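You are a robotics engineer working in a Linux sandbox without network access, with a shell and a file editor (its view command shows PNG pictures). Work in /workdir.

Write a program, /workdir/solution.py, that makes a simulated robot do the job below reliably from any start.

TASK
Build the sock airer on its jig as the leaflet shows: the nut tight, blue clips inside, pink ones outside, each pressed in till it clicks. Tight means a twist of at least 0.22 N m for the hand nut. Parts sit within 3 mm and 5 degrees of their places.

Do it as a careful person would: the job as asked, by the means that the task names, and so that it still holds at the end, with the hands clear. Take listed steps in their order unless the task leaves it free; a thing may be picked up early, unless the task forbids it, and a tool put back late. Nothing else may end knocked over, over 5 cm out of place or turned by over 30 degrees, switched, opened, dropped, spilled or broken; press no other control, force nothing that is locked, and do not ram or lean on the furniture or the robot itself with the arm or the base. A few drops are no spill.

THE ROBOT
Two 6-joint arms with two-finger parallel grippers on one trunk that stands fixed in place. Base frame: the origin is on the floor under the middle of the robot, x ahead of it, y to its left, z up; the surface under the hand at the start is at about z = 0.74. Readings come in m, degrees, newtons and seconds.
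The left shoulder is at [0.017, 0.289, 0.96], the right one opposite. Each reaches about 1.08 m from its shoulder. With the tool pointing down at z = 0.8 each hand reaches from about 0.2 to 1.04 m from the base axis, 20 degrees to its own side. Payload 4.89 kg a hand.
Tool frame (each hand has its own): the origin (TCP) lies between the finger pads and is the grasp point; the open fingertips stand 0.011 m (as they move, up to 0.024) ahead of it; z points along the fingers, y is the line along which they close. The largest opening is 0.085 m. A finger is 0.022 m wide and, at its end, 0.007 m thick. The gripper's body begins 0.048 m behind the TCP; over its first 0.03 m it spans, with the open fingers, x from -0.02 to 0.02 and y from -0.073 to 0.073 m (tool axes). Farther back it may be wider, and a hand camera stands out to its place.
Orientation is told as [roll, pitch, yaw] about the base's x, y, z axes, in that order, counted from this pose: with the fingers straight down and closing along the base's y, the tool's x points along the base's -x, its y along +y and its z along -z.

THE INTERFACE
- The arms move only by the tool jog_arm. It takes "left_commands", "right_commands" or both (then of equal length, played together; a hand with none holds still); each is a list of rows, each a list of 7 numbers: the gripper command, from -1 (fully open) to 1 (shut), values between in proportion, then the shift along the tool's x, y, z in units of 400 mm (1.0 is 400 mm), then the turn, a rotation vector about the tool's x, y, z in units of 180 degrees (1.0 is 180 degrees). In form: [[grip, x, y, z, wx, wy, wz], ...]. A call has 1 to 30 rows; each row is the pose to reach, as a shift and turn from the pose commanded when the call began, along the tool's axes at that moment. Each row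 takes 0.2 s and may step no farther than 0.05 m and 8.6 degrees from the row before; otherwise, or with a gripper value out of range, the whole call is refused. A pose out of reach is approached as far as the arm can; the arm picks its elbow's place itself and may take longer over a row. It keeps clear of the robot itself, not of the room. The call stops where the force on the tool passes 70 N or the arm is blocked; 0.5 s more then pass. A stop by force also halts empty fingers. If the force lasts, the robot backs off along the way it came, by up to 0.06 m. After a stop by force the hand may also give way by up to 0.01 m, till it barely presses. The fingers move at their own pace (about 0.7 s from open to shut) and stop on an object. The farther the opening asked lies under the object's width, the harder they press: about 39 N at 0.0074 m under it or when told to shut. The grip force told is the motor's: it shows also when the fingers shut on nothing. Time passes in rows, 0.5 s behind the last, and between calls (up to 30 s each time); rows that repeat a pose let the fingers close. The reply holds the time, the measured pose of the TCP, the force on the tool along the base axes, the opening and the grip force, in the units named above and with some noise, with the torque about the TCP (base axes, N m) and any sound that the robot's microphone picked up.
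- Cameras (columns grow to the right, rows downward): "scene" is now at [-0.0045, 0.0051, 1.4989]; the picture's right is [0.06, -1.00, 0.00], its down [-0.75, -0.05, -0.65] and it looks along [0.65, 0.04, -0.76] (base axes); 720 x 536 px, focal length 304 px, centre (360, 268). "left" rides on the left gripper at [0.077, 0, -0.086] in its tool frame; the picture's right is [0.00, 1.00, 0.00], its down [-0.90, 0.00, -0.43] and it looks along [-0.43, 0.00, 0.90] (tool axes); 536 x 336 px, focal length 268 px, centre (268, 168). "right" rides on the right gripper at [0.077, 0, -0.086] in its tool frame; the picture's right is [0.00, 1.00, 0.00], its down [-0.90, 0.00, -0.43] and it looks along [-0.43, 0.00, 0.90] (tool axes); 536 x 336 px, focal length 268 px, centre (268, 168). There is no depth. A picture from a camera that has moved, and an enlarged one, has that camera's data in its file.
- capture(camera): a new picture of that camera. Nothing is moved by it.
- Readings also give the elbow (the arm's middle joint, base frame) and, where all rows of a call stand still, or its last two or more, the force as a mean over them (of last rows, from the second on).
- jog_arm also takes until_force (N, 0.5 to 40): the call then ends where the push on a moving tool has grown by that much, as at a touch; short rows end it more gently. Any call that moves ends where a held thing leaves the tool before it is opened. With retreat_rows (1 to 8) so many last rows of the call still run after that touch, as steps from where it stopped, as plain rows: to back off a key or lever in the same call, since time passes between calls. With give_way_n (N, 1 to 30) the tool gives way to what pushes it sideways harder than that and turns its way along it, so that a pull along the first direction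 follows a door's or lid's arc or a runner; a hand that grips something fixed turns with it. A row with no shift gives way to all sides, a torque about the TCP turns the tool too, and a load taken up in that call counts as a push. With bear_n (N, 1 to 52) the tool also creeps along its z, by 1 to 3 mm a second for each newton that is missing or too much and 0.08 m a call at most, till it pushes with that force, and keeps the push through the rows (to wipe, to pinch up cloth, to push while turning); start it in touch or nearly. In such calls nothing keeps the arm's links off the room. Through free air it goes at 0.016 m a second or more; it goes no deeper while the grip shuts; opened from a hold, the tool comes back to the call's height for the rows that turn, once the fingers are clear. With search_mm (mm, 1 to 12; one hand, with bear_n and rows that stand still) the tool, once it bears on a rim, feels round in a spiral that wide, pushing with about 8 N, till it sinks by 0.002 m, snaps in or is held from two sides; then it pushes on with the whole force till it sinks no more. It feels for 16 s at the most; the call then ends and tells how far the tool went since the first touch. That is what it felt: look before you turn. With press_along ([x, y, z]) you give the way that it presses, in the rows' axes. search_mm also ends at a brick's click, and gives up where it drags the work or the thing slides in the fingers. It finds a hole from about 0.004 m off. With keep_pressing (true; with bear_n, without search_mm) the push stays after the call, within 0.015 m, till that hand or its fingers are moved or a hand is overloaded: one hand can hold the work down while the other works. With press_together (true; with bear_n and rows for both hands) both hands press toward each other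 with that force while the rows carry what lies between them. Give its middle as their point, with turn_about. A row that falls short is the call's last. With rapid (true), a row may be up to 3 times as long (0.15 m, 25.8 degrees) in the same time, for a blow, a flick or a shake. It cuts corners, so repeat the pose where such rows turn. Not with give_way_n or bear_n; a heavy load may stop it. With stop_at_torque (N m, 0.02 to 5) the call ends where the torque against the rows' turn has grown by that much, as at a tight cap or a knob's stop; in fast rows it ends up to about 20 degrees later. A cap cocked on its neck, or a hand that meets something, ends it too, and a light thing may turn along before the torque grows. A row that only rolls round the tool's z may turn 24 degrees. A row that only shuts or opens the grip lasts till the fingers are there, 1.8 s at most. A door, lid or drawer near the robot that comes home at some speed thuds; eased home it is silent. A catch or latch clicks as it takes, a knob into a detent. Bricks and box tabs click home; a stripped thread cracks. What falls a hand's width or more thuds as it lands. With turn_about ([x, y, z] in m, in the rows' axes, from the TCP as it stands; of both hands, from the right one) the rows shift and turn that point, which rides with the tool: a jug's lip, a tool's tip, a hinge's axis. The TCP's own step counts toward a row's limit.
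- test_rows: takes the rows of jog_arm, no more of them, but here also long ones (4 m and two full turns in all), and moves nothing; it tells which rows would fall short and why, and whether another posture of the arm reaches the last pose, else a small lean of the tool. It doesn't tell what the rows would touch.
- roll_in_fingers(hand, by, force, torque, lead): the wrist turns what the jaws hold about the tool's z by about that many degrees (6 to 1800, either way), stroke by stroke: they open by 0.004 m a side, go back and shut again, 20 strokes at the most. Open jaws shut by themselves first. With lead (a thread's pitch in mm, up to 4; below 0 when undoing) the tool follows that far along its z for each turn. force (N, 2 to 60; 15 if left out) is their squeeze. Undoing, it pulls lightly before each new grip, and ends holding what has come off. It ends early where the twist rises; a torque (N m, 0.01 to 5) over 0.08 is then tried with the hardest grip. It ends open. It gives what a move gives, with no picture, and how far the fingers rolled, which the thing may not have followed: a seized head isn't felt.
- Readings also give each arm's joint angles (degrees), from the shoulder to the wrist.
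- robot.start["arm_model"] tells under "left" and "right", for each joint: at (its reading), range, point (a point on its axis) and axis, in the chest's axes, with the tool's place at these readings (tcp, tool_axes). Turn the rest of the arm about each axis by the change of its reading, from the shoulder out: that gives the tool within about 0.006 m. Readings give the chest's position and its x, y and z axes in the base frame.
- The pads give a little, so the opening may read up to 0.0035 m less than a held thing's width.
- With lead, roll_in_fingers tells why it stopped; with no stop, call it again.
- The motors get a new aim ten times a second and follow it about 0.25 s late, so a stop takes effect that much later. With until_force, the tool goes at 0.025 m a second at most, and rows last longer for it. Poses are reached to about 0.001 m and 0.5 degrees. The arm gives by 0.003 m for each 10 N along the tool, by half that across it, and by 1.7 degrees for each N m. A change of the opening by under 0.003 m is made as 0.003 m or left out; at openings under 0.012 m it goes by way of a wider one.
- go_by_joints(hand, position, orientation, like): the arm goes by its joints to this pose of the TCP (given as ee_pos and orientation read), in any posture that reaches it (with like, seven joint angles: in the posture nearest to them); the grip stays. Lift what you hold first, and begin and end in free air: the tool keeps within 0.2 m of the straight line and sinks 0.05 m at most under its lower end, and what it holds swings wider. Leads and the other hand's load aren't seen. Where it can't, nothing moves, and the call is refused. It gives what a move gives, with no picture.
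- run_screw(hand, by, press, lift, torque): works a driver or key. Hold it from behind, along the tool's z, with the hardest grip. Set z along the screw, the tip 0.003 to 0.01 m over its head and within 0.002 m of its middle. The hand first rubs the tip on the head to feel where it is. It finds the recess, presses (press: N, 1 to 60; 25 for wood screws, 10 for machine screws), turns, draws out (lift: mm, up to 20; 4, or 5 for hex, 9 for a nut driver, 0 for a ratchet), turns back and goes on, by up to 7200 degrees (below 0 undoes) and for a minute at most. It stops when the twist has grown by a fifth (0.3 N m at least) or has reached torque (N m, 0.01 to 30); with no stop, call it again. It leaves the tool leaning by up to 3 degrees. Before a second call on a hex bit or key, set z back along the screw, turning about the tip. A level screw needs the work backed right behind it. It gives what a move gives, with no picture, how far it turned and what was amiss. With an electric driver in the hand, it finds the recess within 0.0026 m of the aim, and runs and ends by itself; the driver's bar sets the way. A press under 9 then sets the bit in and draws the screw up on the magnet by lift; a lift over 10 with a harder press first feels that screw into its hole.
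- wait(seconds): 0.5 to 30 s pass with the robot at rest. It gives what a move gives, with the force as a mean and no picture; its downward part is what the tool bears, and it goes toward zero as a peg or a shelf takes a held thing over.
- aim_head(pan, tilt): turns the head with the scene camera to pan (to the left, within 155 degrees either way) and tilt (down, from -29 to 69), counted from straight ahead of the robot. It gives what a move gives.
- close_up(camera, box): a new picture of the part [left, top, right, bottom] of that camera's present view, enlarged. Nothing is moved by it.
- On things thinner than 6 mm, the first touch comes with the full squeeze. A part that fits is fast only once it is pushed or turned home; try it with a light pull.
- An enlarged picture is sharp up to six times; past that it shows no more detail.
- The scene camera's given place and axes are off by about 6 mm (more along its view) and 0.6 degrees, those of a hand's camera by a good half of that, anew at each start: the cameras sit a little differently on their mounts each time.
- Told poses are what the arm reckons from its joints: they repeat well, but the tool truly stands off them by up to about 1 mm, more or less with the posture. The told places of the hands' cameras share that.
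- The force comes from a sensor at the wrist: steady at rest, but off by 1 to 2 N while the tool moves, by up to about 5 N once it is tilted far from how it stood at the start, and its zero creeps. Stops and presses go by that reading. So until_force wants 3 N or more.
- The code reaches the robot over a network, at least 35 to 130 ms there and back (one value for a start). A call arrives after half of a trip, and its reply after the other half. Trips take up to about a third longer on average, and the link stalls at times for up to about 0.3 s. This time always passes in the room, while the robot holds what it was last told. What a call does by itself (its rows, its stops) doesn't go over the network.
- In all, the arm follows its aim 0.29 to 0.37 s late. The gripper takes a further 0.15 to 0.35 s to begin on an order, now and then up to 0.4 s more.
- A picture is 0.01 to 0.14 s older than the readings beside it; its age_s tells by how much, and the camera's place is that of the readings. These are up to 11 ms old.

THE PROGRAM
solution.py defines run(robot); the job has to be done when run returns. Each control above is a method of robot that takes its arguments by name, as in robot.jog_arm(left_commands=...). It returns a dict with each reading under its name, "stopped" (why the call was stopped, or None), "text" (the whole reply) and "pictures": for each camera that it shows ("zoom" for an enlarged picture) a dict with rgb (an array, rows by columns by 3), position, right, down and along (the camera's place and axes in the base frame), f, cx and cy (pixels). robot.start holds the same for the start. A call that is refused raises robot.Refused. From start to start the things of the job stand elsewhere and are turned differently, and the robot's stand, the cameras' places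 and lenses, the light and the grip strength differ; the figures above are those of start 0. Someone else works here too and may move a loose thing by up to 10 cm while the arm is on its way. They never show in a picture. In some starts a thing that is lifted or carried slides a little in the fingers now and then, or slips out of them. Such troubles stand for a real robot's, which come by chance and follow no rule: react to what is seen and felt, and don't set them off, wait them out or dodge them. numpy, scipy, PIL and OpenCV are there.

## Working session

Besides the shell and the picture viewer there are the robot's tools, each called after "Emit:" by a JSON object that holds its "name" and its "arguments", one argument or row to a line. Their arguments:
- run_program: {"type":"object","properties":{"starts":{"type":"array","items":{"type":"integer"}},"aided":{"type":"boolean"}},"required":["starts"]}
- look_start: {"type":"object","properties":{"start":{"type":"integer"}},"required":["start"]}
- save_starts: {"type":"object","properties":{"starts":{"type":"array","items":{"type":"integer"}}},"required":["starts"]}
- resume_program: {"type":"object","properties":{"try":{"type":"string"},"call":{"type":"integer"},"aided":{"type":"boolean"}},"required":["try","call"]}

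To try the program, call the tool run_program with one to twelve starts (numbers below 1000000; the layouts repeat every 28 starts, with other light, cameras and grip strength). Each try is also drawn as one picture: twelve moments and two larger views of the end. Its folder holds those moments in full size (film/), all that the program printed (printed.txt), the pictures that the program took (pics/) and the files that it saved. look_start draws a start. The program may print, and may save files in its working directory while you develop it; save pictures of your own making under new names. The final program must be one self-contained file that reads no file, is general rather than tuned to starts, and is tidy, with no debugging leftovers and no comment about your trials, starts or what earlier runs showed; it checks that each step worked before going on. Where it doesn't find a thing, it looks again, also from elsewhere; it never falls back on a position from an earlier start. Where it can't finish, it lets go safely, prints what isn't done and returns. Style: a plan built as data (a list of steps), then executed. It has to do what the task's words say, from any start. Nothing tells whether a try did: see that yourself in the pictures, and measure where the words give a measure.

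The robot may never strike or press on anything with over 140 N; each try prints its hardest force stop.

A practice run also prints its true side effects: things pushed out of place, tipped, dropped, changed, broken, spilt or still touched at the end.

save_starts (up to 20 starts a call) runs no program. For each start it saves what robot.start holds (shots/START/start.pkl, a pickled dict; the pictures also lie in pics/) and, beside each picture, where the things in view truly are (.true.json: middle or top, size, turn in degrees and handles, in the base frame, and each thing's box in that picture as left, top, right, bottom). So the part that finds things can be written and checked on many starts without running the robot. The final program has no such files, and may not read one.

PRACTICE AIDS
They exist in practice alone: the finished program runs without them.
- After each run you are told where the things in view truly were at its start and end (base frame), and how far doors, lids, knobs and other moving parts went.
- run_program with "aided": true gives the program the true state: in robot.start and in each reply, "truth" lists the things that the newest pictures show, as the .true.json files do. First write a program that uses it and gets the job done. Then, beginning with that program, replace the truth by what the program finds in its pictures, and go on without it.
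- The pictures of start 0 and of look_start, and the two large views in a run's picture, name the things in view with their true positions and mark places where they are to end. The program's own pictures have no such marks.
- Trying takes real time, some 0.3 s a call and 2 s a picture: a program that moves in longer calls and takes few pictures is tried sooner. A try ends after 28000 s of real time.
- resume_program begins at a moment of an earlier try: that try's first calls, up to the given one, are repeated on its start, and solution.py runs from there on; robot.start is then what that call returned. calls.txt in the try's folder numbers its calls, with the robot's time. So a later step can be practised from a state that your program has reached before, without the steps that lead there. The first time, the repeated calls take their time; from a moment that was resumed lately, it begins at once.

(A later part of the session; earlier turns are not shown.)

```bash
cd /workdir && cat src/20_vision.py
```

```text
# ---------------------------------------------------------------- pictures

COLOURS = {  # tests on log(red / green) and log(blue / green), with the table's grey at zero
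    "green": lambda a, b: (a < -0.22) & (b < 0.02 + 0.2 * a),
    "blue": lambda a, b: (a < -0.25) & (b > 0.17),
    "pink": lambda a, b: (a > 0.28) & (b > -0.13),
    "yellow": lambda a, b: (a > -0.05) & (b < -0.42 - 1.2 * np.maximum(a, 0.1)),
    "wood": lambda a, b: (a > 0.1) & (b < -0.2) & (b > -0.42 - 1.2 * a),
    None: lambda a, b: np.ones(a.shape, bool),
}


def chroma(rgb):
    logs = np.log(rgb + 4.0)
    return np.stack([logs[..., 0] - logs[..., 1], logs[..., 2] - logs[..., 1]], -1)


def grey_of(picture):
    """The camera's colour cast, from the greyish middle of a picture."""
    rgb = cv2.blur(picture["rgb"].astype(np.float32), (5, 5))
    rgb = rgb[len(rgb) // 8:len(rgb) * 2 // 3]
    tint = chroma(rgb)
    return np.median(tint[(rgb.min(2) > 30) & (np.abs(tint).max(2) < 0.3)], 0)


def lookup(image, pixels):
    pixels = pixels.astype(np.float32)
    return cv2.remap(image, pixels[..., 0], pixels[..., 1], cv2.INTER_LINEAR)


class View:
    """A picture, the pose of its camera and the solids that may stand in its way."""

    def __init__(self, picture, grey, camera=None, blockers=()):
        axes = np.array([picture["right"], picture["down"], picture["along"]]).T
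        self.told = pose(picture["position"], Rotation.from_matrix(axes).as_matrix())
        self.camera = self.told if camera is None else camera
        self.f, self.centre = picture["f"], np.array([picture["cx"], picture["cy"]]) - 0.5
        self.image = cv2.GaussianBlur(picture["rgb"].astype(np.float32), (0, 0), 0.8)
        self.grey, self.blockers = grey, list(blockers)

    def behind(self, solids):
        """The same view with more in its way."""
        view = copy.copy(self)
        view.blockers = self.blockers + solids
        return view

    def project(self, points, camera=None):
        local = apply(inv(self.camera if camera is None else camera), points)
        return self.centre + self.f * local[..., :2] / np.maximum(local[..., 2:], 1e-3)

    def on_level(self, pixels, z):
        """Where the rays through these pixels meet the level z."""
        rays = np.c_[(pixels - self.centre) / self.f, np.ones(len(pixels))] @ self.camera[:3, :3].T
        return self.camera[:3, 3] + rays * (z - self.camera[2, 3]) / np.minimum(rays[:, 2:], -1e-3)

    def within(self, pixels, margin=5):
        return ((pixels > margin) & (pixels < np.array(self.image.shape[1::-1]) - margin - 1)).all(-1)

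    def scale(self, points):
        """Pixels to the metre at these points."""
        return self.f / np.maximum(apply(inv(self.camera), points)[..., 2], 1e-3)

    def has_colour(self, rgb, colour):
        tint = chroma(rgb) - self.grey
        return COLOURS[colour](tint[..., 0], tint[..., 1]) & (rgb.max(-1) > 18)

    def mask(self, colour):
        return self.has_colour(self.image, colour).astype(np.float32)

    def shows(self, points):
        return self.within(self.project(points)) & ~hidden(points, self.camera[:3, 3], self.blockers)

    def edges(self, shape, T):
        """The shape's edge samples that this view shows: points, directions, ways out, creases."""
        E, eye = shape.edges, apply(inv(T), self.camera[:3, 3])
        sight = unit(eye - E[:, :3])
        face, wall = (E[:, 6:9] * sight).sum(1), (E[:, 9:12] * sight).sum(1)
        world = apply(T, E[:, :3])
        wide = wall * E[:, 12] * self.scale(world) > 4
        keep = np.where(wall > 0, wide | (face <= 0) & (E[:, 12] == 0), face > 0)
        keep &= self.shows(world) & ~hidden(E[:, :3], eye, shape.solids, 0.3 * MM)
        out = np.where(face[:, None] > 0, E[:, 9:12], E[:, 6:9])
        crease = (face > 0) & (wall > 0) & (E[:, 6:9] @ T[2, :3] > 0.7)
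        return E[keep, :3], E[keep, 3:6], out[keep], crease[keep]

    def normals(self, T, points, along, out):
        """Pixels and outward picture normals of edge samples."""
        pixels, ahead, beyond = self.project(apply(T, [points, points + along * 1e-4, points + out * 1e-4]))
        normals = unit(ahead - pixels)[:, ::-1] * (1, -1)
        return pixels, normals * np.sign(((beyond - pixels) * normals).sum(1))[:, None]

    def best_of(self, shape, colour, poses, slack):
        """Of many like poses, the one whose edges lie within slack of the strongest contrasts."""
        unblocked = copy.copy(self)
        unblocked.blockers = []
        points, along, out, _ = unblocked.edges(shape, poses[len(poses) // 2])
        if len(points) < 8:
            return poses[len(poses) // 2]
        reach = max(2.0, slack * self.scale(poses[0][:3, 3]))
        pixels, normals = np.array([self.normals(T, points, along, out) for T in poses]).swapaxes(0, 1)
        inner, outer = (lookup(self.image, pixels + normals * side) for side in (-reach, reach))
        contrast = np.linalg.norm(inner - outer, axis=2) / (np.linalg.norm(inner, axis=2) + 20)
        score = contrast.clip(0, 0.3) * self.has_colour(inner, colour) * self.within(pixels, reach)
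        return poses[score.sum(1).argmax()]

    def match(self, shape, colour, T, slack):
        """Picture edges near the shape's: model points, pixels, normals, and how many were sought."""
        points, along, out, crease = self.edges(shape, T)
        if not len(points):
            return points, np.zeros((0, 2)), np.zeros((0, 2)), 0
        pixels, normals = self.normals(T, points, along, out)
        reach = max(3, int(slack * self.scale(apply(T, points)).mean()))
        steps = np.arange(-reach - 3, reach + 4)
        line = pixels[:, None] + normals[:, None] * steps[:, None]
        beside = normals[:, None, ::-1] * (1, -1)
        profile = np.mean([lookup(self.image, line + beside * k) for k in (-1.5, 0, 1.5)], 0)
        change = profile[:, 3:-1] - profile[:, 1:-3]
        slope = np.linalg.norm(change, axis=2)
        before, peak, after = slope[:, :-2], slope[:, 1:-1], slope[:, 2:]
        valid = (peak > before) & (peak >= after) & (peak > 5) & self.within(line[:, 3:-3], 3)
        valid &= self.has_colour(profile[:, :-6], colour) & ~(crease[:, None] & (change[:, 1:-1].sum(2) > 0))
        score = valid * peak * np.exp(-(steps[3:-3] / reach) ** 2)
        found = np.flatnonzero(score.max(1) > 0)
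        at = found, score.argmax(1)[found]
        offset = steps[3:-3][at[1]] + 0.5 * (before[at] - after[at]) / (before[at] - 2 * peak[at] + after[at])
        return points[found], pixels[found] + normals[found] * offset[:, None], normals[found], len(points)

    def misses(self, matches, T, camera=None):
        """How far, in pixels, matched edges lie from those of the shape at T."""
        points, pixels, normals, _ = matches
        return ((self.project(apply(T, points), camera) - pixels) * normals).sum(1)

    def fit(self, shape, colour, T, play, slack=2.5 * MM, anchor=None):
        """The pose near T that fits the picture, and the share of its edges that were seen.

        play tells how far each of the six coordinates may be expected to lie from the anchor.
        """
        anchor = T if anchor is None else anchor
        play = np.asarray(play) * (MM, MM, MM, 1, 1, 1)
        x = twist(inv(anchor) @ T) / play
        for share in (1, 0.7, 0.4, 0.25, 0.15, 0.1):
            matches = self.match(shape, colour, T, slack * share)
            if len(matches[0]) < 12:
                return T, 0.0
            soft = max(0.7, 0.3 * slack * share * self.scale(T[:3, 3]))
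            x = least_squares(lambda v: np.r_[softened(self.misses(matches, anchor @ nudge(v * play)), soft), v],
                              x, method="lm", diff_step=None, max_nfev=60).x
            T = anchor @ nudge(x * play)
        limit = max(1.2, 0.25 * MM * self.scale(T[:3, 3]))
        return T, (np.abs(self.misses(matches, T)) < limit).sum() / matches[3]

    def plan(self, colour, z):
        """The colour's mask laid on the level z, as a map of the table."""
        grid = np.dstack([*MAP, np.full(MAP[0].shape, z)])
        plan = lookup(self.mask(colour), self.project(grid).clip(-9, 9999))
        plan[plan > 0] *= self.shows(grid[plan > 0])
        return plan


CELL = 2 * MM
MAP = np.meshgrid(np.arange(0.2, 1.3, CELL), np.arange(-0.8, 0.9, CELL))


def on_map(cells):
    return np.array([MAP[0][0, 0], MAP[1][0, 0]]) + np.asarray(cells) * CELL


def softened(misses, soft):
    """Residuals whose squares make a Cauchy loss, so that stray edges count little."""
    return np.sign(misses) * soft * np.sqrt(np.log1p((misses / soft) ** 2))


def spread(T, xs=(0,), ys=(0,), zs=(0,), pitches=(0,), yaws=(0,)):
    """A grid of poses round T, in mm and degrees along its own axes."""
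    return [T @ nudge((x * MM, y * MM, z * MM, 0, pitch, yaw))
            for x, y, z, pitch, yaw in itertools.product(xs, ys, zs, pitches, yaws)]


def span(reach, step):
    return np.arange(-reach, reach + step / 2, step)


def spot_jig(view, z):
    """The middle of the wooden disc with the pale hub in it, or None."""
    radius = np.hypot(*np.meshgrid(span(0.15, CELL), span(0.15, CELL)))
    ring, hub = (radius > 0.048) & (radius < 0.13), radius < 0.04
    score = cv2.filter2D(view.plan("wood", z), -1, (ring / ring.sum() - hub / hub.sum()).astype(np.float32))
    _, best, _, cell = cv2.minMaxLoc(score)
    return np.r_[on_map(cell), z] if best > 0.45 else None


def spot_leaflet(view, table):
    """The pose at which the leaflet's outline is lighter inside than outside all round, or None."""
    paper = np.log(cv2.morphologyEx(view.image.mean(2), cv2.MORPH_CLOSE, np.ones((7, 7))) + 5)
    sheet = shift(z=0.005) @ turn("y", -60)
    outline = rim(rectangle(0, 305, -215, 215), 0, 0, 50, sheet)
    places = np.dstack([*MAP, np.full(MAP[0].shape, table)])[::5, 150::5].reshape(-1, 1, 3)
    found, best = None, 0.75
    for yaw in span(45, 3):
        inner, outer = (lookup(paper, view.project(places + apply(turn("z", yaw), outline[:, :3] + outline[:, 9:12] * side)))
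                        for side in (-0.011, 0.011))
        score = ((inner - outer) / 0.15).clip(-1, 1).mean(1)
        if score.max() > best:
            found, best = pose(places[score.argmax(), 0]) @ turn("z", yaw), score.max()
    return found


def spot_patches(plan, length, width, least=0.5):
    """The places (x, y, yaw) at which a map holds patches of this size."""
    rows, columns = np.nonzero(plan > 0.5)
    if len(rows) * CELL ** 2 < least * length * width:
        return []
    half = int((np.hypot(length, width) / 2 + 0.012) / CELL)
    corner = np.maximum((columns.min() - half, rows.min() - half), 0)
    plan = plan[corner[1]:rows.max() + half, corner[0]:columns.max() + half].copy()
    grid = np.dstack(np.meshgrid(span(half, 1), span(half, 1))) * CELL
    yaws, kernels, found = np.arange(0, 180, 5), [], []
    for yaw in yaws:
        outside = (np.abs(grid @ turn("z", yaw)[:2, :2]) - (length / 2, width / 2)).max(2)
        inside, round_it = outside < 0, (outside > 0.003) & (outside < 0.012)
        kernels.append((inside / inside.sum() - 0.6 * round_it / round_it.sum()).astype(np.float32))
    while len(found) < 12:
        scores = np.array([cv2.filter2D(plan, -1, kernel, borderType=cv2.BORDER_CONSTANT) for kernel in kernels])
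        k, row, column = np.unravel_index(scores.argmax(), scores.shape)
        if scores.max() < least:
            break
        found.append((*on_map(corner + (column, row)), yaws[k]))
        box = cv2.boxPoints(((float(column), float(row)), (length / CELL + 4, width / CELL + 4), float(yaws[k])))
        cv2.fillConvexPoly(plan, box.round().astype(np.int32), 0)
    return found
```

```bash
cd /workdir && cat src/30_hand.py src/40_bench.py
```

```text
# ---------------------------------------------------------------- the robot

DOWNWARD = turn("y", 180)
CAMERA_MOUNT = pose((0.077, 0, -0.086)) @ turn("y", -25.49) @ turn("z", 90)
GAZE = np.array([-0.225, 0, 0.974])  # a line of sight, in the tool's axes, that is clear of the fingers
FULL_OPENING, FINGERTIP = 0.085, 0.0245
ROLL_LIMIT = 171
POSE_STEP, TURN_STEP = 1 * MM, 0.5   # the arm takes its aim in these steps


class Hand:
    """One arm with its gripper and camera."""

    def __init__(self, robot, name):
        self.robot, self.name, self.reading = robot, name, robot.start
        self.opening, self.load, self.hold = FULL_OPENING, None, None
        self.mount, self.grey = CAMERA_MOUNT, grey_of(robot.start["pictures"][name])
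        self.field = View(robot.start["pictures"][name], self.grey)
        model = robot.start["arm_model"][name]
        point, axis, tcp = np.array(model["point"]), np.array(model["axis"]), np.array(model["tcp"])
        self.shoulder = point[0] + robot.start["chest position"]
        self.upper_arm = np.linalg.norm(np.cross(point[3] - point[1], axis[1]))
        self.forearm = np.linalg.norm(np.cross(point[4] - point[3], axis[1]))
        self.tool_length = abs((tcp - point[5]) @ axis[6])
        self.wrist_length = abs((tcp - point[5]) @ axis[5])
        self.offset = (point[5] - point[0]) @ axis[1]
        self.rest = pose((0.36, 0.6 * np.sign(self.shoulder[1]), 1.08)) @ DOWNWARD

    def read(self, what):
        return self.reading[f"{self.name}_{what}"]

    @property
    def pose(self):
        return pose(self.read("ee_pos")) @ turn("xyz", self.read("orientation")) @ DOWNWARD

    @property
    def force(self):
        return np.array(self.read("ft_force"))

    # Kinematics

    def wrist(self, position, pointing):
        """The wrist's two centres, the axis between them and the normal of the arm's plane."""
        outer = position - self.tool_length * pointing
        x, y, _ = outer - self.shoulder
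        heading = np.arctan2(y, x) - np.arcsin(np.clip(self.offset / np.hypot(x, y), -1, 1))
        normal = np.array([-np.sin(heading), np.cos(heading), 0])
        axis = unit(np.cross(pointing, normal))
        return outer, outer - self.wrist_length * axis, axis, normal

    def roll(self, T):
        axis = self.wrist(T[:3, 3], T[:3, 2])[2]
        return np.degrees(np.arctan2(-T[:3, 1] @ axis, -T[:3, 0] @ axis))

    def posed(self, position, pointing, roll):
        axis = self.wrist(position, pointing)[2]
        return pose(position, np.c_[-axis, np.cross(axis, pointing), pointing]) @ nudge((0, 0, 0, 0, 0, -roll))

    def spare_reach(self, T):
        _, inner, _, normal = self.wrist(T[:3, 3], T[:3, 2])
        length = np.linalg.norm(inner - self.offset * normal - self.shoulder)
        return min(self.upper_arm + self.forearm - 8 * MM - length, length - 0.2)

    def reaches(self, T, spare=0.0):
        return self.spare_reach(T) >= spare and abs(self.roll(T)) < ROLL_LIMIT - 500 * spare

    def body(self, T, width):
        """Balls that fill the fingers, the gripper, its camera and the wrist."""
        half = width / MM / 2
        side = [(x, half + 3.5, 18.5, 6) for x in (-5, 5)] + [(x, half + 7, z, 7.5) for x in (-5, 5) for z in (10, -4)]
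        side += [(0, half + 17, -27, 15), (0, half + 26, -44, 16), (0, 0.4 * half + 44, -68, 19), (0, 25, -92, 22)]
        middle = [(0, 0, -70, 23), (83, 0, -99, 21), (55, 0, -114, 14), (-43, 0, -101, 26)]
        middle += [(0, 0, z, 45) for z in (-128, -165, -205)]
        balls = np.array(side + [(x, -y, z, r) for x, y, z, r in side] + middle) * MM
        outer, inner, _, normal = self.wrist(T[:3, 3], T[:3, 2])
        joints = [outer, inner] + [inner - k * self.offset * normal for k in (0.5, 1, 1.3)]
        joints += [joints[3] + k * (self.shoulder - joints[3]) for k in (0.12, 0.24)]
        return np.vstack([balls_at(T, balls), np.c_[joints, np.full(len(joints), 0.065)]])

    def line(self, start, goal, step):
        """Poses from start to goal, with the wrist rolling the way that its range allows."""
        rolls = self.roll(start), self.roll(goal)
        count = max(1, int(np.ceil(apart(start, goal)[0] / step)), int(abs(rolls[1] - rolls[0]) / 8))
        while True:
            path = [self.posed(start[:3, 3] * (1 - k) + goal[:3, 3] * k, unit(start[:3, 2] * (1 - k) + goal[:3, 2] * k),
                               rolls[0] * (1 - k) + rolls[1] * k) for k in np.linspace(0, 1, count + 1)]
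            widest = max(apart(a, b)[1] for a, b in zip(path, path[1:]))
            if widest < 7.8 or count > 200:
                return path[1:]
            count = int(count * widest / 7.8) + 1

    # Motion

    def play(self, path, **options):
        """Runs through the poses; returns why the arm stopped early, or None."""
        grip = float(np.clip(1 - 2 * self.opening / FULL_OPENING, -1, 1))
        for first in range(0, len(path), 30):
            here = inv(self.pose)
            rows = [[grip, *(twist(here @ T) / (0.4, 0.4, 0.4, 180, 180, 180)).tolist()] for T in path[first:first + 30]]
            try:
                self.reading = self.robot.jog_arm(**{f"{self.name}_commands": rows}, **options)
            except self.robot.Refused as refusal:
                raise Trouble(f"a move was refused: {refusal}")
            if self.reading["stopped"]:
                return self.reading["stopped"]
        return None

    def follow(self, path):
        stopped = self.play(path)
        distance, angle = apart(self.pose, path[-1])
        if stopped or distance > 0.012 or angle > 3:
            raise Trouble(f"the {self.name} hand did not get where it was sent: {stopped}")

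    def move(self, goal, step=0.02):
        if not self.reaches(goal, -4 * MM):
            raise Trouble(f"a pose is out of the {self.name} hand's reach")
        self.follow(self.line(self.pose, goal, step))

    def settle(self, goal, key=(0, 0, 0)):
        """Brings the key point (in the tool's axes) as near to its place as the arm's steps allow."""
        target = apply(goal, key)
        for _ in range(4):
            here = self.pose
            nearest = np.round(twist(goal @ inv(here))[3:] / TURN_STEP)
            options = []
            for extra in itertools.product((0, -1, 1), repeat=3):
                T = pose(here[:3, 3], nudge(np.r_[0, 0, 0, (nearest + extra) * TURN_STEP])[:3, :3] @ here[:3, :3])
                options.append(pose(np.round((target - apply(T, key)) / POSE_STEP) * POSE_STEP) @ T)

            def cost(T):
                return np.linalg.norm((apply(T, key) - target) * (1, 1, 0.3)) + 0.5 * MM * apart(T, goal)[1] ** 2

            best = min(options, key=cost)
            if cost(here) < cost(best) + 0.2 * MM:
                return
            self.move(best)

    def feel(self, way, force, step=2 * MM):
        """Shifts the tool until it meets this force; returns whether it did."""
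        count = max(1, int(np.ceil(np.linalg.norm(way) / step)))
        path = [pose(np.asarray(way) * k) @ self.pose for k in np.linspace(0, 1, min(count, 30) + 1)[1:]]
        return self.play(path, until_force=force) is not None

    def grip(self, opening):
        if opening != self.opening:
            self.opening = opening
            self.play([self.pose] * 2)

    def pause(self):
        self.reading = self.robot.wait(seconds=0.5)

    # Sight

    def blockers(self):
        """Solids for the fingers and the palm."""
        T, half = self.pose, self.read("grip_width") / MM / 2
        tip = 25.5 - 13 * (half / 42.5) ** 3
        solids = [prism(rectangle(-21, 21, -70, 70), -90, -47, T)]
        for side in (T, T @ turn("z", 180)):
            solids += [prism(rectangle(-12, 12, half + 0.6, half + 15), -20, tip, side),
                       prism(rectangle(-17, 17, min(half + 0.6, 20), half + 45), -50, tip - 39, side)]
        return solids

    def snap(self, points=None, margin=0.008):
        """A new view from the hand's camera, enlarged to these points if any are given."""
        whole = self.field
        whole.camera = camera = self.pose @ self.mount
        size = np.array(whole.image.shape[1::-1], float)
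        zoom = 1.0
        if points is not None:
            pixels, room = whole.project(points), margin * whole.scale(points)[:, None]
            low, high = (pixels - room).min(0).clip(0, size), (pixels + room).max(0).clip(0, size)
            zoom = min(6.0, (size / np.maximum(high - low, 1)).min())
        if zoom < 1.1:
            picture = self.robot.capture(camera=self.name)["pictures"][self.name]
        else:
            corner = ((low + high - size / zoom) / 2).clip(0, size - size / zoom)
            box = np.r_[corner, corner + size / zoom].tolist()
            picture = self.robot.close_up(camera=self.name, box=box)["pictures"]["zoom"]
        return View(picture, self.grey, camera, self.blockers())


# ---------------------------------------------------------------- the workplace

TABLE = 0.74
FREE = 0.02  # the gap kept in travelling

# How far a fit may move a thing, in mm and degrees along its own axes.
LYING = (20, 20, 0.5, 0.05, 0.05, 10)
KNOWN = (2, 2, 0.3, 0.05, 0.05, 0.5)


class Part:
    """A thing on the table, where it was last seen, and whether it is built in."""

    def __init__(self, shape, colour, T, fixed=False):
        self.shape, self.colour, self.pose, self.fixed = shape, colour, T, fixed

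    def __str__(self):
        return f"{self.colour or 'airer'} {self.shape.name}"

    @property
    def points(self):
        return apply(self.pose, self.shape.points)


class Bench:
    """What is known of the table, and how the hands get about on it."""

    def __init__(self, robot):
        self.robot = robot
        self.hands = [Hand(robot, "left"), Hand(robot, "right")]
        self.table = TABLE
        self.jig = self.leaflet = None
        self.parts = []
        self.ground = []  # points at which things were seen to lie on the table
        self.built = {}   # the part that each finished step put in

    def loose(self, shape, colour):
        held = [hand.load for hand in self.hands]
        return [p for p in self.parts if (p.shape, p.colour) == (shape, colour) and not p.fixed and p not in held]

    def solids(self, without=(), margin=0.0):
        """Everything that stands on the table, but for these parts and those in a hand."""
        skipped = [*without, *(hand.load for hand in self.hands)]
        solids = [] if self.leaflet is None else [LEAFLET @ inv(self.leaflet)]
        return solids + [s for p in self.parts if p not in skipped for s in p.shape.solids_at(p.pose, margin)]

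    def gap(self, balls, solids):
        return min(clearance(balls, solids), (balls[:, 2] - balls[:, 3]).min() - self.table)

    def room(self, hand, poses):
        """The least gap that the hand and its load keep in passing these poses."""
        balls = [hand.body(T, hand.read("grip_width")) for T in poses]
        if hand.load:
            balls += [balls_at(T @ hand.hold, hand.load.shape.balls) for T in poses]
        return self.gap(np.vstack(balls), self.solids())

    def way(self, hand, goal):
        """A free path to the goal: straight if possible, else over the things between."""
        start = hand.pose
        tightest = self.room(hand, [start, goal]) - 1.5 * MM

        def above(T, height, inward=0):
            T = raised(T, max(0.0, self.table + height - T[2, 3]))
            step = unit((hand.shoulder - T[:3, 3]) * (1, 1, 0)) * 0.005
            return next((P for P in (pose(step * k) @ T for k in range(inward, 60)) if hand.spare_reach(P) > 0), T)

        def free(a, b, wanted):
            path = [a] + hand.line(a, b, 0.012)
            between = [T for T in path if min(apart(T, start)[0], apart(T, goal)[0]) > 0.025]
            return (min(map(hand.spare_reach, path)) > -4 * MM and self.room(hand, path) >= min(wanted, tightest)
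                    and (not between or self.room(hand, between) >= wanted))

        if free(start, goal, 0.006 if apart(start, goal)[0] < 0.12 else FREE):
            stops = [start, goal]
        else:
            for wanted, inward, height in itertools.product((FREE, 0.006), (0, 30), np.arange(0.1, 0.4, 0.04)):
                stops = [start, above(start, height), above(start, height, inward),
                         above(goal, height, inward), above(goal, height), goal]
                gaps = [min(tightest, 1 * MM), wanted, wanted, wanted, min(tightest, 1 * MM)]
                if all(free(stops[k], stops[k + 1], gaps[k]) for k in (1, 3, 2, 0, 4)):
                    break
            else:
                raise NoWay(f"the {hand.name} hand has no free way")
        legs = [(a, b) for a, b in zip(stops, stops[1:]) if not np.allclose(a, b)]
        return [T for a, b in legs for T in hand.line(a, b, 0.03 if hand.load else 0.04) + [b]] or [goal]

    def go(self, hand, goal):
        """Takes a hand to a pose in free air, with the other one out of the way."""
        for other in self.hands:
            if other is not hand:
                self.park(other)
        hand.follow(self.way(hand, goal))

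    def park(self, hand):
        if apart(hand.pose, hand.rest)[0] > 0.02:
            hand.follow(self.way(hand, hand.rest))

    def viewpoint(self, hand, points, distance, roll=None, pointing=-UP):
        """The free pose, nearest to this roll and pointing, from which the camera sees the points."""
        middle, solids = points.mean(0), self.solids([p for p in self.parts if not p.fixed])
        roll = hand.roll(hand.pose) if roll is None else roll
        pointings = [pointing] + [leaning(tilt, bearing(middle - hand.shoulder) + swing)
                                  for tilt in (10, 20, 30, 40, 50) for swing in (0, -40, 40, -80, 80)]
        options = []
        for z, r in itertools.product(pointings, [roll, *span(150, 50)]):
            T = hand.posed(middle, z, r)
            T = pose(middle - apply(T, hand.mount[:3, 3] + GAZE * distance)) @ T
            if hand.reaches(T, 0.005):
                unseen = hidden(points, apply(T, hand.mount[:3, 3]), solids, 2 * MM).mean()
                options.append((100 * np.linalg.norm(z - pointing) + 0.15 * abs(r - roll) + 200 * unseen, T))
        for _, T in sorted(options, key=lambda option: option[0]):
            if self.room(hand, [T]) > 0.025:
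                return T
        raise NoWay(f"the {hand.name} hand finds no place to look from")

    def nearer_hand(self, place):
        return min(self.hands, key=lambda hand: np.linalg.norm(place - hand.shoulder))

    def head_view(self):
        for hand in self.hands:
            self.park(hand)
        picture = self.robot.capture(camera="scene")["pictures"]["scene"]
        return View(picture, grey_of({"rgb": picture["rgb"][len(picture["rgb"]) // 3:, 180:-180]}))


def leaning(tilt, heading):
    """The direction that is so far from straight down, toward this heading."""
    return apply(turn("yz", (-tilt, heading)), -UP)


def find_jig(bench):
    """Finds the jig and the leaflet with the head."""
    for pan, tilt in ((0, 48), (20, 45), (-20, 45), (0, 60)):
        bench.robot.aim_head(pan=pan, tilt=tilt)
        view = bench.head_view()
        middle = spot_jig(view, bench.table + JIG_HEIGHT)
        if bench.jig is None and middle is not None:
            bench.jig = Part(JIG, None, pose(middle), fixed=True)
            bench.parts.append(bench.jig)
        if bench.leaflet is None:
            bench.leaflet = spot_leaflet(view, bench.table)
        if bench.jig and bench.leaflet is not None:
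            return
    if not bench.jig:
        raise Trouble("the jig is not to be seen")


def solve_mount(views, poses, level=None):
    """The jig's pose and the camera's error that agree best with several views of the hub."""
    play = np.array([20 * MM] * 3 + [0.2, 0.2, 10] + [5 * MM] * 3 + [0.5] * 3)
    anchor, x = levelled(poses[0]), np.zeros(12)
    if level is not None:
        anchor[2, 3], play[2] = level, 0.01 * MM
    matches = [view.match(JIG, None, T, 0.5 * MM) for view, T in zip(views, poses)]

    def misses(v):
        jig, error = anchor @ nudge((v * play)[:6]), nudge((v * play)[6:])
        return np.concatenate([view.misses(m, jig, view.told @ error) for view, m in zip(views, matches)])

    for soft in (20, 3, 1):
        x = least_squares(lambda v: np.r_[softened(misses(v), soft), 5 * v], x, method="lm").x
    if np.median(np.abs(misses(x))) > 1.0:
        raise Trouble("the views of the hub disagree")
    return levelled(anchor @ nudge((x * play)[:6])), CAMERA_MOUNT @ nudge((x * play)[6:])


def feel_level(bench, hand):
    """The level of the jig's ring, by a light touch."""
    middle = bench.jig.pose[:3, 3]
    place = middle + 0.105 * unit((hand.shoulder - middle) * (1, 1, 0))
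    hand.grip(0.02)
    bench.go(hand, hand.posed(place + UP * (FINGERTIP + 0.009), -UP, hand.roll(hand.pose)))
    touched = hand.feel(-UP * 0.018, 4, 0.8 * MM)
    hand.pause()
    level = hand.pose[2, 3] - FINGERTIP
    hand.move(raised(hand.pose, 0.04))
    if not touched:
        raise Trouble("the jig is not where it was seen")
    return level


def calibrate(bench, side):
    """Measures the hub from several sides, and with it how the hand's camera sits."""
    hand = next(hand for hand in bench.hands if hand.name == side)
    hand.grip(FULL_OPENING)
    jig, views, poses = bench.jig.pose, [], []
    outward = bearing(jig[:3, 3] - hand.shoulder)
    for roll, tilt, swing in ((0, 20, 0), (-70, 25, 80), (-150, 0, 0), (-70, 25, -60),
                              (70, 25, -80), (150, 0, 0), (70, 25, 60)):
        points = apply(jig, JIG.points)
        bench.go(hand, bench.viewpoint(hand, points, 0.19, roll, leaning(tilt, outward + swing)))
        view = hand.snap(points, 0.02 if views else 0.05)
        guess = jig
        if not views:
            middle = spot_jig(view, jig[2, 3])
            guess = jig if middle is None else pose(middle, jig[:3, :3])
            guess = view.best_of(JIG, None, spread(guess, span(6, 2), span(6, 2), yaws=span(30, 4)), 2 * MM)
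        guess = view.best_of(JIG, None, spread(guess, span(18, 1.5), span(18, 1.5)), 2 * MM)
        T, seen = view.fit(JIG, None, guess, (20, 20, 10, 1, 1, 5), 3 * MM)
        if seen > 0.6:
            jig = jig if views else T
            views.append(view)
            poses.append(T)
    if len(views) < 5:
        raise Trouble(f"the {side} camera does not make out the hub")
    bench.jig.pose, hand.mount = solve_mount(views, poses)
    bench.jig.pose, hand.mount = solve_mount(views, poses, feel_level(bench, hand))
    bench.table = bench.jig.pose[2, 3] - JIG_HEIGHT
```

```bash
cd /workdir && cat src/50_parts.py src/60_handling.py src/70_steps.py
```

```text
# ---------------------------------------------------------------- finding the parts

KINDS = [(ARM, "green", 6), (NUT, "yellow", 1), (CLIP, "blue", 6), (CLIP, "pink", 6)]
FOOTPRINTS = {  # length, width and level of the patch that a lying thing makes, and the height of its top
    ARM: (0.124, 0.017, 0.008, ARM_HEIGHT),
    NUT: (0.066, 0.066, 0.004, NUT_HEIGHT),
    BOARD: (0.144, 0.180, 0.014, BOARD_HEIGHT),
}


def patches(bench, view, shape, colour, least=0.5):
    """Rough poses of the things of this kind that lie on the table."""
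    length, width, level, top = FOOTPRINTS[shape]
    plan = view.plan(colour, bench.table + level)
    return [pose((x, y, bench.table + top)) @ turn("z", yaw) for x, y, yaw in spot_patches(plan, length, width, least)]


def locate(view, shape, colour, T):
    """From a rough pose, that of a thing which lies or stands level, and the share of its edges seen."""
    if shape is BOARD:
        T = view.best_of(shape, colour, spread(T, span(12, 3), span(12, 3), yaws=span(6, 2)), 3 * MM)
    T, _ = view.fit(shape, colour, T, LYING, 5 * MM)
    guesses = [T]
    if shape is ARM:
        guesses = [view.best_of(shape, colour, spread(T @ turn("z", yaw), span(45, 1)), 1 * MM) for yaw in (0, 180)]
    return max((view.fit(shape, colour, guess, LYING) for guess in guesses), key=lambda fit: fit[1])


def clips_in(board, view):
    """The clips that stand in the board's holes."""
    column = np.array([(x, y, z) for x in (-3, 3) for y in (-3, 0, 3) for z in (-1, -5, -10)]) * MM
    for hole, colour in itertools.product(BOARD_HOLES, CLIP_HOLES):
        T = board.pose @ pose(hole + UP * CLIP_HEIGHT)
        if lookup(view.mask(colour), view.project(apply(T, column))[None]).mean() > 0.5:
            yield Part(CLIP, colour, T)


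def take_stock(bench, view):
    """Brings the list of loose parts up to date with what a hand's view shows."""
    view = view.behind(bench.solids([part for part in bench.parts if not part.fixed]))
    for shape, colour in ((ARM, "green"), (NUT, "yellow"), (BOARD, "wood")):
        found = []
        for T in patches(bench, view, shape, colour):
            T, seen = locate(view, shape, colour, T)
            if seen > 0.55 and view.shows(apply(T, shape.points)).mean() > (0.75 if shape is BOARD else 0.55):
                found.append(Part(shape, colour, T))
        for old in bench.loose(shape, colour):
            same = shape is not ARM and found or any(apart(old.pose, new.pose)[0] < 0.015 for new in found)
            if same or view.shows(old.points).mean() > 0.9:
                bench.parts.remove(old)
                if shape is BOARD:
                    bench.parts = [part for part in bench.parts if part.fixed or part.shape is not CLIP]
        bench.parts += found
        bench.ground += [point for part in found for point in part.points[:, :2]]
        if shape is BOARD and found:
            bench.parts += clips_in(found[0], view)


def look_over(bench, place):
    """Takes stock of the table round this place."""
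    points = np.c_[place + polygon(0.05, 8), np.full(8, bench.table + 0.012)]
    hand = bench.nearer_hand(points.mean(0))
    bench.go(hand, bench.viewpoint(hand, points, 0.32))
    hand.grip(FULL_OPENING)
    take_stock(bench, hand.snap())


def places_to_look(bench, shape, colour):
    """Where the head sees this colour, then round the jig, then all over the table."""
    view = bench.head_view().behind(bench.solids([part for part in bench.parts if not part.fixed]))
    if shape is CLIP:
        yield from (T[:2, 3] for T in patches(bench, view, BOARD, "wood", 0.25)[:2])
    plan = cv2.morphologyEx(view.plan(colour, bench.table + 0.008), cv2.MORPH_OPEN, np.ones((3, 3)))
    _, _, stats, middles = cv2.connectedComponentsWithStats((plan > 0.5).astype(np.uint8))
    for k in np.argsort(-stats[1:, cv2.CC_STAT_AREA])[:10] + 1:
        place = on_map(middles[k])
        known = any(np.linalg.norm(part.points[:, :2] - place, axis=1).min() < 0.025 for part in bench.loose(shape, colour))
        if not known and 20 < stats[k, cv2.CC_STAT_AREA] < 4000:
            yield place
    for heading in (0, 50, -50, 100, -100, 150, -150):
        yield bench.jig.pose[:2, 3] + apply(turn("z", heading), (0.23, 0, 0))[:2]
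    yield from itertools.product((0.5, 0.8), (0.5, 0.25, -0.25, -0.5))


def search(bench, shape, colour, count=1):
    """Looks about until so many loose parts of this kind are known."""
    places = places_to_look(bench, shape, colour)
    while len(bench.loose(shape, colour)) < count:
        place = next(places, None)
        if place is None:
            raise Trouble(f"a {colour} {shape.name} is not to be found")
        try:
            look_over(bench, np.array(place))
        except NoWay:
            continue


def find_parts(bench):
    for shape, colour, count in reversed(KINDS):
        search(bench, shape, colour, count)


# ---------------------------------------------------------------- handling

IN_FINGERS = (3, 0.5, 0.5, 0.3, 1, 0.5)
SLACK = 12 * MM  # how much wider than a part the fingers open
DETOUR = 35      # the cost of laying a part down on the way; a degree of lean costs 1

Grasp = namedtuple("Grasp", "cost part hand tool hold goal")


def grasps(shape, for_fitting):
    """Ways to hold a part: their cost and the tool's pose in the part's axes.

    Merely to be shifted, an arm may be held by its end, or with the fingers canted against its sides.
    """
    grips = [x for x in shape.grips if abs(x) < 0.03 or not for_fitting]
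    yaws, leans = range(0, 360, min(shape.symmetry, 180)), span(shape.lean if for_fitting else 48, 6)
    cants = span(12, 6) if shape is ARM and not for_fitting else (0,)
    for (rank, x), yaw, lean, cant in itertools.product(enumerate(grips), yaws, leans, cants):
        height = 6 * np.cos(np.radians(lean)) + 11 * abs(np.sin(np.radians(lean))) + 0.3 * abs(cant)
        G = shift(x, 0, height * MM - shape.depth) @ turn("ZXY", (yaw, cant, lean)) @ DOWNWARD
        key_unseen, grazing = shape.key[0] * G[0, 0] < 0, max(0, -lean - 18)
        cost = 3 * rank + abs(lean) + 3 * abs(cant) + for_fitting * (15 * key_unseen + 3 * grazing)
        yield cost, G @ shift(z=6 * MM - FINGERTIP)


def passable(bench, hand, T, width, rise, solids):
    """The gap round the open hand, from just over this pose to that far above it."""
    body = hand.body(T, width + SLACK)
    return bench.gap(np.vstack([body + (0, 0, height, 0) for height in np.arange(4 * MM, rise, 0.012)]), solids)


def choose_grasp(bench, part, start, goal, for_fitting=True):
    """The best way to take the part from start to the goal, or None."""
    shape, solids, options = part.shape, bench.solids([part]), []
    goals = [goal @ turn("z", yaw) for yaw in range(0, 360, shape.symmetry)]

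    def usable(hand, T):
        return T[2, 2] < -0.55 and hand.reaches(T, 0.006) and hand.reaches(raised(T, 0.03), 0.004)

    for hand, (cost, G) in itertools.product(bench.hands, list(grasps(shape, for_fitting))):
        T = start @ G
        for end in goals if usable(hand, T) else ():
            if usable(hand, end @ G):
                stretch = sum(150 * max(0, 0.06 - hand.spare_reach(P)) for P in (T, end @ G))
                effort = 0.01 * abs(hand.roll(T) - hand.roll(end @ G)) + 10 * apart(hand.pose, T)[0]
                options.append(Grasp(cost + stretch + effort, part, hand, T, inv(G), end))
    best = None
    for option in sorted(options, key=lambda option: option.cost):
        if best and option.cost >= best.cost:
            break
        gap = passable(bench, option.hand, option.tool, shape.width, 0.1, solids)
        if gap > 1.5 * MM:
            gap = min(gap, passable(bench, option.hand, option.goal @ inv(option.hold), shape.width, 0.06, solids))
        option = option._replace(cost=option.cost + 10 * max(0, 5 - gap / MM))
        if gap > 1.5 * MM and (not best or option.cost < best.cost):
            best = option
    return best


def holds(hand):
    return abs(hand.read("grip_width") - hand.load.shape.width + 0.001) < 0.003


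def confirm(bench, hand, part):
    """Measures the part under the hand anew; returns whether it lies about where it was thought to."""
    view = hand.snap(part.points).behind(bench.solids([part]))
    T, seen = locate(view, part.shape, part.colour, part.pose)
    distance, angle = apart(T, part.pose)
    if seen > 0.6 and distance < 0.006 and angle < 12:
        part.pose = T
        return True
    bench.parts.remove(part)
    look_over(bench, part.pose[:2, 3])
    return False


def pick(bench, choice):
    """Takes a part as chosen; returns False if a last look shows that it has been moved."""
    part, hand, grasp = choice.part, choice.hand, inv(choice.hold)
    rise = np.round(part.shape.depth + 0.014, 3)
    hand.grip(part.shape.width + SLACK)
    bench.go(hand, raised(choice.tool, rise))
    if not confirm(bench, hand, part):
        return False
    hand.settle(raised(part.pose @ grasp, rise), (0, 0, FINGERTIP))
    if hand.feel(-UP * rise, 5, 3 * MM):
        short = hand.pose[2, 3] - choice.tool[2, 3] > 2 * MM
        hand.move(raised(hand.pose, rise if short else 1 * MM))
        if short:
            raise Trouble(f"the fingers met something beside the {part}")
    offset = apply(inv(hand.pose), part.pose[:3, 3]) - choice.hold[:3, 3]
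    hand.load, hand.hold = part, pose(offset * (1, 0, 1)) @ choice.hold
    hand.grip(0)
    if not holds(hand):
        raise Trouble(f"the fingers did not get the {part}")
    if hand.feel(UP * 0.014, 15, 5 * MM):
        raise Trouble(f"the {part} did not come up")
    return True


def measure_hold(hand, view):
    """Measures how the part lies in the fingers."""
    part = hand.load
    if not holds(hand):
        raise Trouble(f"the {part} is no longer in the fingers")
    expected = hand.pose @ hand.hold
    T, seen = view.fit(part.shape, part.colour, expected, IN_FINGERS)
    if seen < 0.5:
        raise Trouble(f"the {part} is not made out in the fingers")
    hand.hold = inv(hand.pose) @ T


def line_up(bench, hand, base, seat, heights):
    """Brings the held part over its seat on the base, looking at both from each of these heights."""
    part = hand.load
    bench.go(hand, raised(base.pose @ seat @ inv(hand.hold), heights[0]))
    for height in [*heights[1:], heights[-1]]:
        key = apply(base.pose @ seat, part.shape.key)
        near = base.points[np.linalg.norm(base.points - key, axis=1) < 0.07]
        view = hand.snap(np.vstack([near, apply(hand.pose @ hand.hold, part.shape.points)]), 0.004)
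        measure_hold(hand, view)
        view = view.behind(bench.solids([base, bench.jig], 1.5 * MM) + part.shape.solids_at(hand.pose @ hand.hold, 1.5 * MM))
        T, seen = view.fit(base.shape, base.colour, base.pose, KNOWN)
        if seen < 0.5:
            raise Trouble(f"the {base} is not made out under the {part}")
        base.pose = T
        hand.settle(raised(base.pose @ seat @ inv(hand.hold), height), apply(hand.hold, part.shape.key))


def release(bench, hand):
    """Lets go of the part where it is and lifts the fingers clear of it."""
    part = hand.load
    part.pose = hand.pose @ hand.hold
    hand.grip(part.shape.width + SLACK)
    hand.load = None
    hand.move(raised(hand.pose, part.shape.depth + 0.012), 0.008)


def set_down(bench, hand, goal):
    """Puts the held part on the table."""
    part = hand.load
    bench.go(hand, raised(goal @ inv(hand.hold), 0.014))
    hand.feel(-UP * 0.014, 5, 1.5 * MM)
    release(bench, hand)
    part.pose = goal
    confirm(bench, hand, part)


def free_places(bench, part):
    """Poses at which the part could lie clear of all else: close by, then at places handy for both hands."""
    outline, solids = cv2.convexHull(np.float32(bench.ground)), bench.solids([part])
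    near = [pose((*step, 0)) @ part.pose for radius in (0.05, 0.09) for step in polygon(radius, 12)]
    near.sort(key=lambda T: np.hypot(T[0, 3] - 0.5, T[1, 3]) + 2 * apart(T, part.pose)[0])
    handy = sorted(itertools.product(np.arange(0.4, 0.9, 0.04), span(0.6, 0.04)), key=lambda p: np.hypot(p[0] - 0.5, p[1]))
    handy = [pose((*place, bench.table + FOOTPRINTS[part.shape][3])) @ turn("z", yaw)
             for place in handy for yaw in range(0, part.shape.symmetry, 90)]
    for poses in (near, handy):
        yield from itertools.islice((T for T in poses if cv2.pointPolygonTest(outline, T[:2, 3], True) > 0
                                     and clearance(balls_at(T, part.shape.balls), solids) > 0.02
                                     and clearance(balls_at(T, part.shape.balls), JIG.solids_at(bench.jig.pose)) > 0.05), 8)


def choose_route(bench, parts, goal):
    """The cheapest grasps that bring one of these parts to the goal: one, or two with a stop on the table."""
    def cost(route):
        return sum(grasp.cost + DETOUR for grasp in route) - DETOUR if all(route) else np.inf

    best = [None]
    for part in parts:
        if cost(best) > 15:
            best = min(best, [choose_grasp(bench, part, part.pose, goal)], key=cost)
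    for part in parts:
        if cost(best) > DETOUR + 25 and part.shape in FOOTPRINTS:
            for place in free_places(bench, part):
                second = choose_grasp(bench, part, place, goal)
                if second and (len(best) == 1 or second.cost < best[1].cost - 10 or best[1].part is not part):
                    best = min(best, [choose_grasp(bench, part, part.pose, place, False), second], key=cost)
    if not all(best):
        raise Trouble(f"no hand can take the {parts[0]} to its place")
    return best


def fetch(bench, shape, colour, goal):
    """Takes a loose part so that it can be put at the goal; returns the hand and the goal's turn."""
    for _ in range(5):
        search(bench, shape, colour)
        parts = sorted(bench.loose(shape, colour), key=lambda part: apart(part.pose, goal)[0])
        route = choose_route(bench, parts, goal)
        if pick(bench, route[0]):
            if len(route) == 1:
                return route[0].hand, inv(goal) @ route[0].goal
            set_down(bench, route[0].hand, route[0].goal)
    raise Trouble(f"no hand can take the {colour} {shape.name} to its place")


# ---------------------------------------------------------------- the steps

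def arm_seat(slot):
    return SLOTS[slot] @ shift(PIN_RADIUS - PIN_HOLE, 0, ARM_HEIGHT)


def fit_arm(bench, slot):
    """Puts an arm on a pin of the hub."""
    seat = arm_seat(slot)
    hand, _ = fetch(bench, ARM, "green", bench.jig.pose @ seat)
    arm = hand.load
    line_up(bench, hand, bench.jig, seat, (0.024, PIN_HEIGHT + 0.003))
    hand.feel(-UP * (PIN_HEIGHT + 0.005), 4, 1 * MM)
    high = (hand.pose @ hand.hold)[2, 3] - (bench.jig.pose @ seat)[2, 3]
    if high > 2 * MM:
        raise Trouble(f"the arm stops {high / MM:.0f} mm over its seat")
    release(bench, hand)
    view = hand.snap(arm.points).behind(bench.solids([arm]))
    arm.pose, seen = view.fit(ARM, "green", bench.jig.pose @ seat, (2, 2, 2, 0.5, 1, 3))
    arm.fixed, bench.built["arm", slot] = True, arm
```

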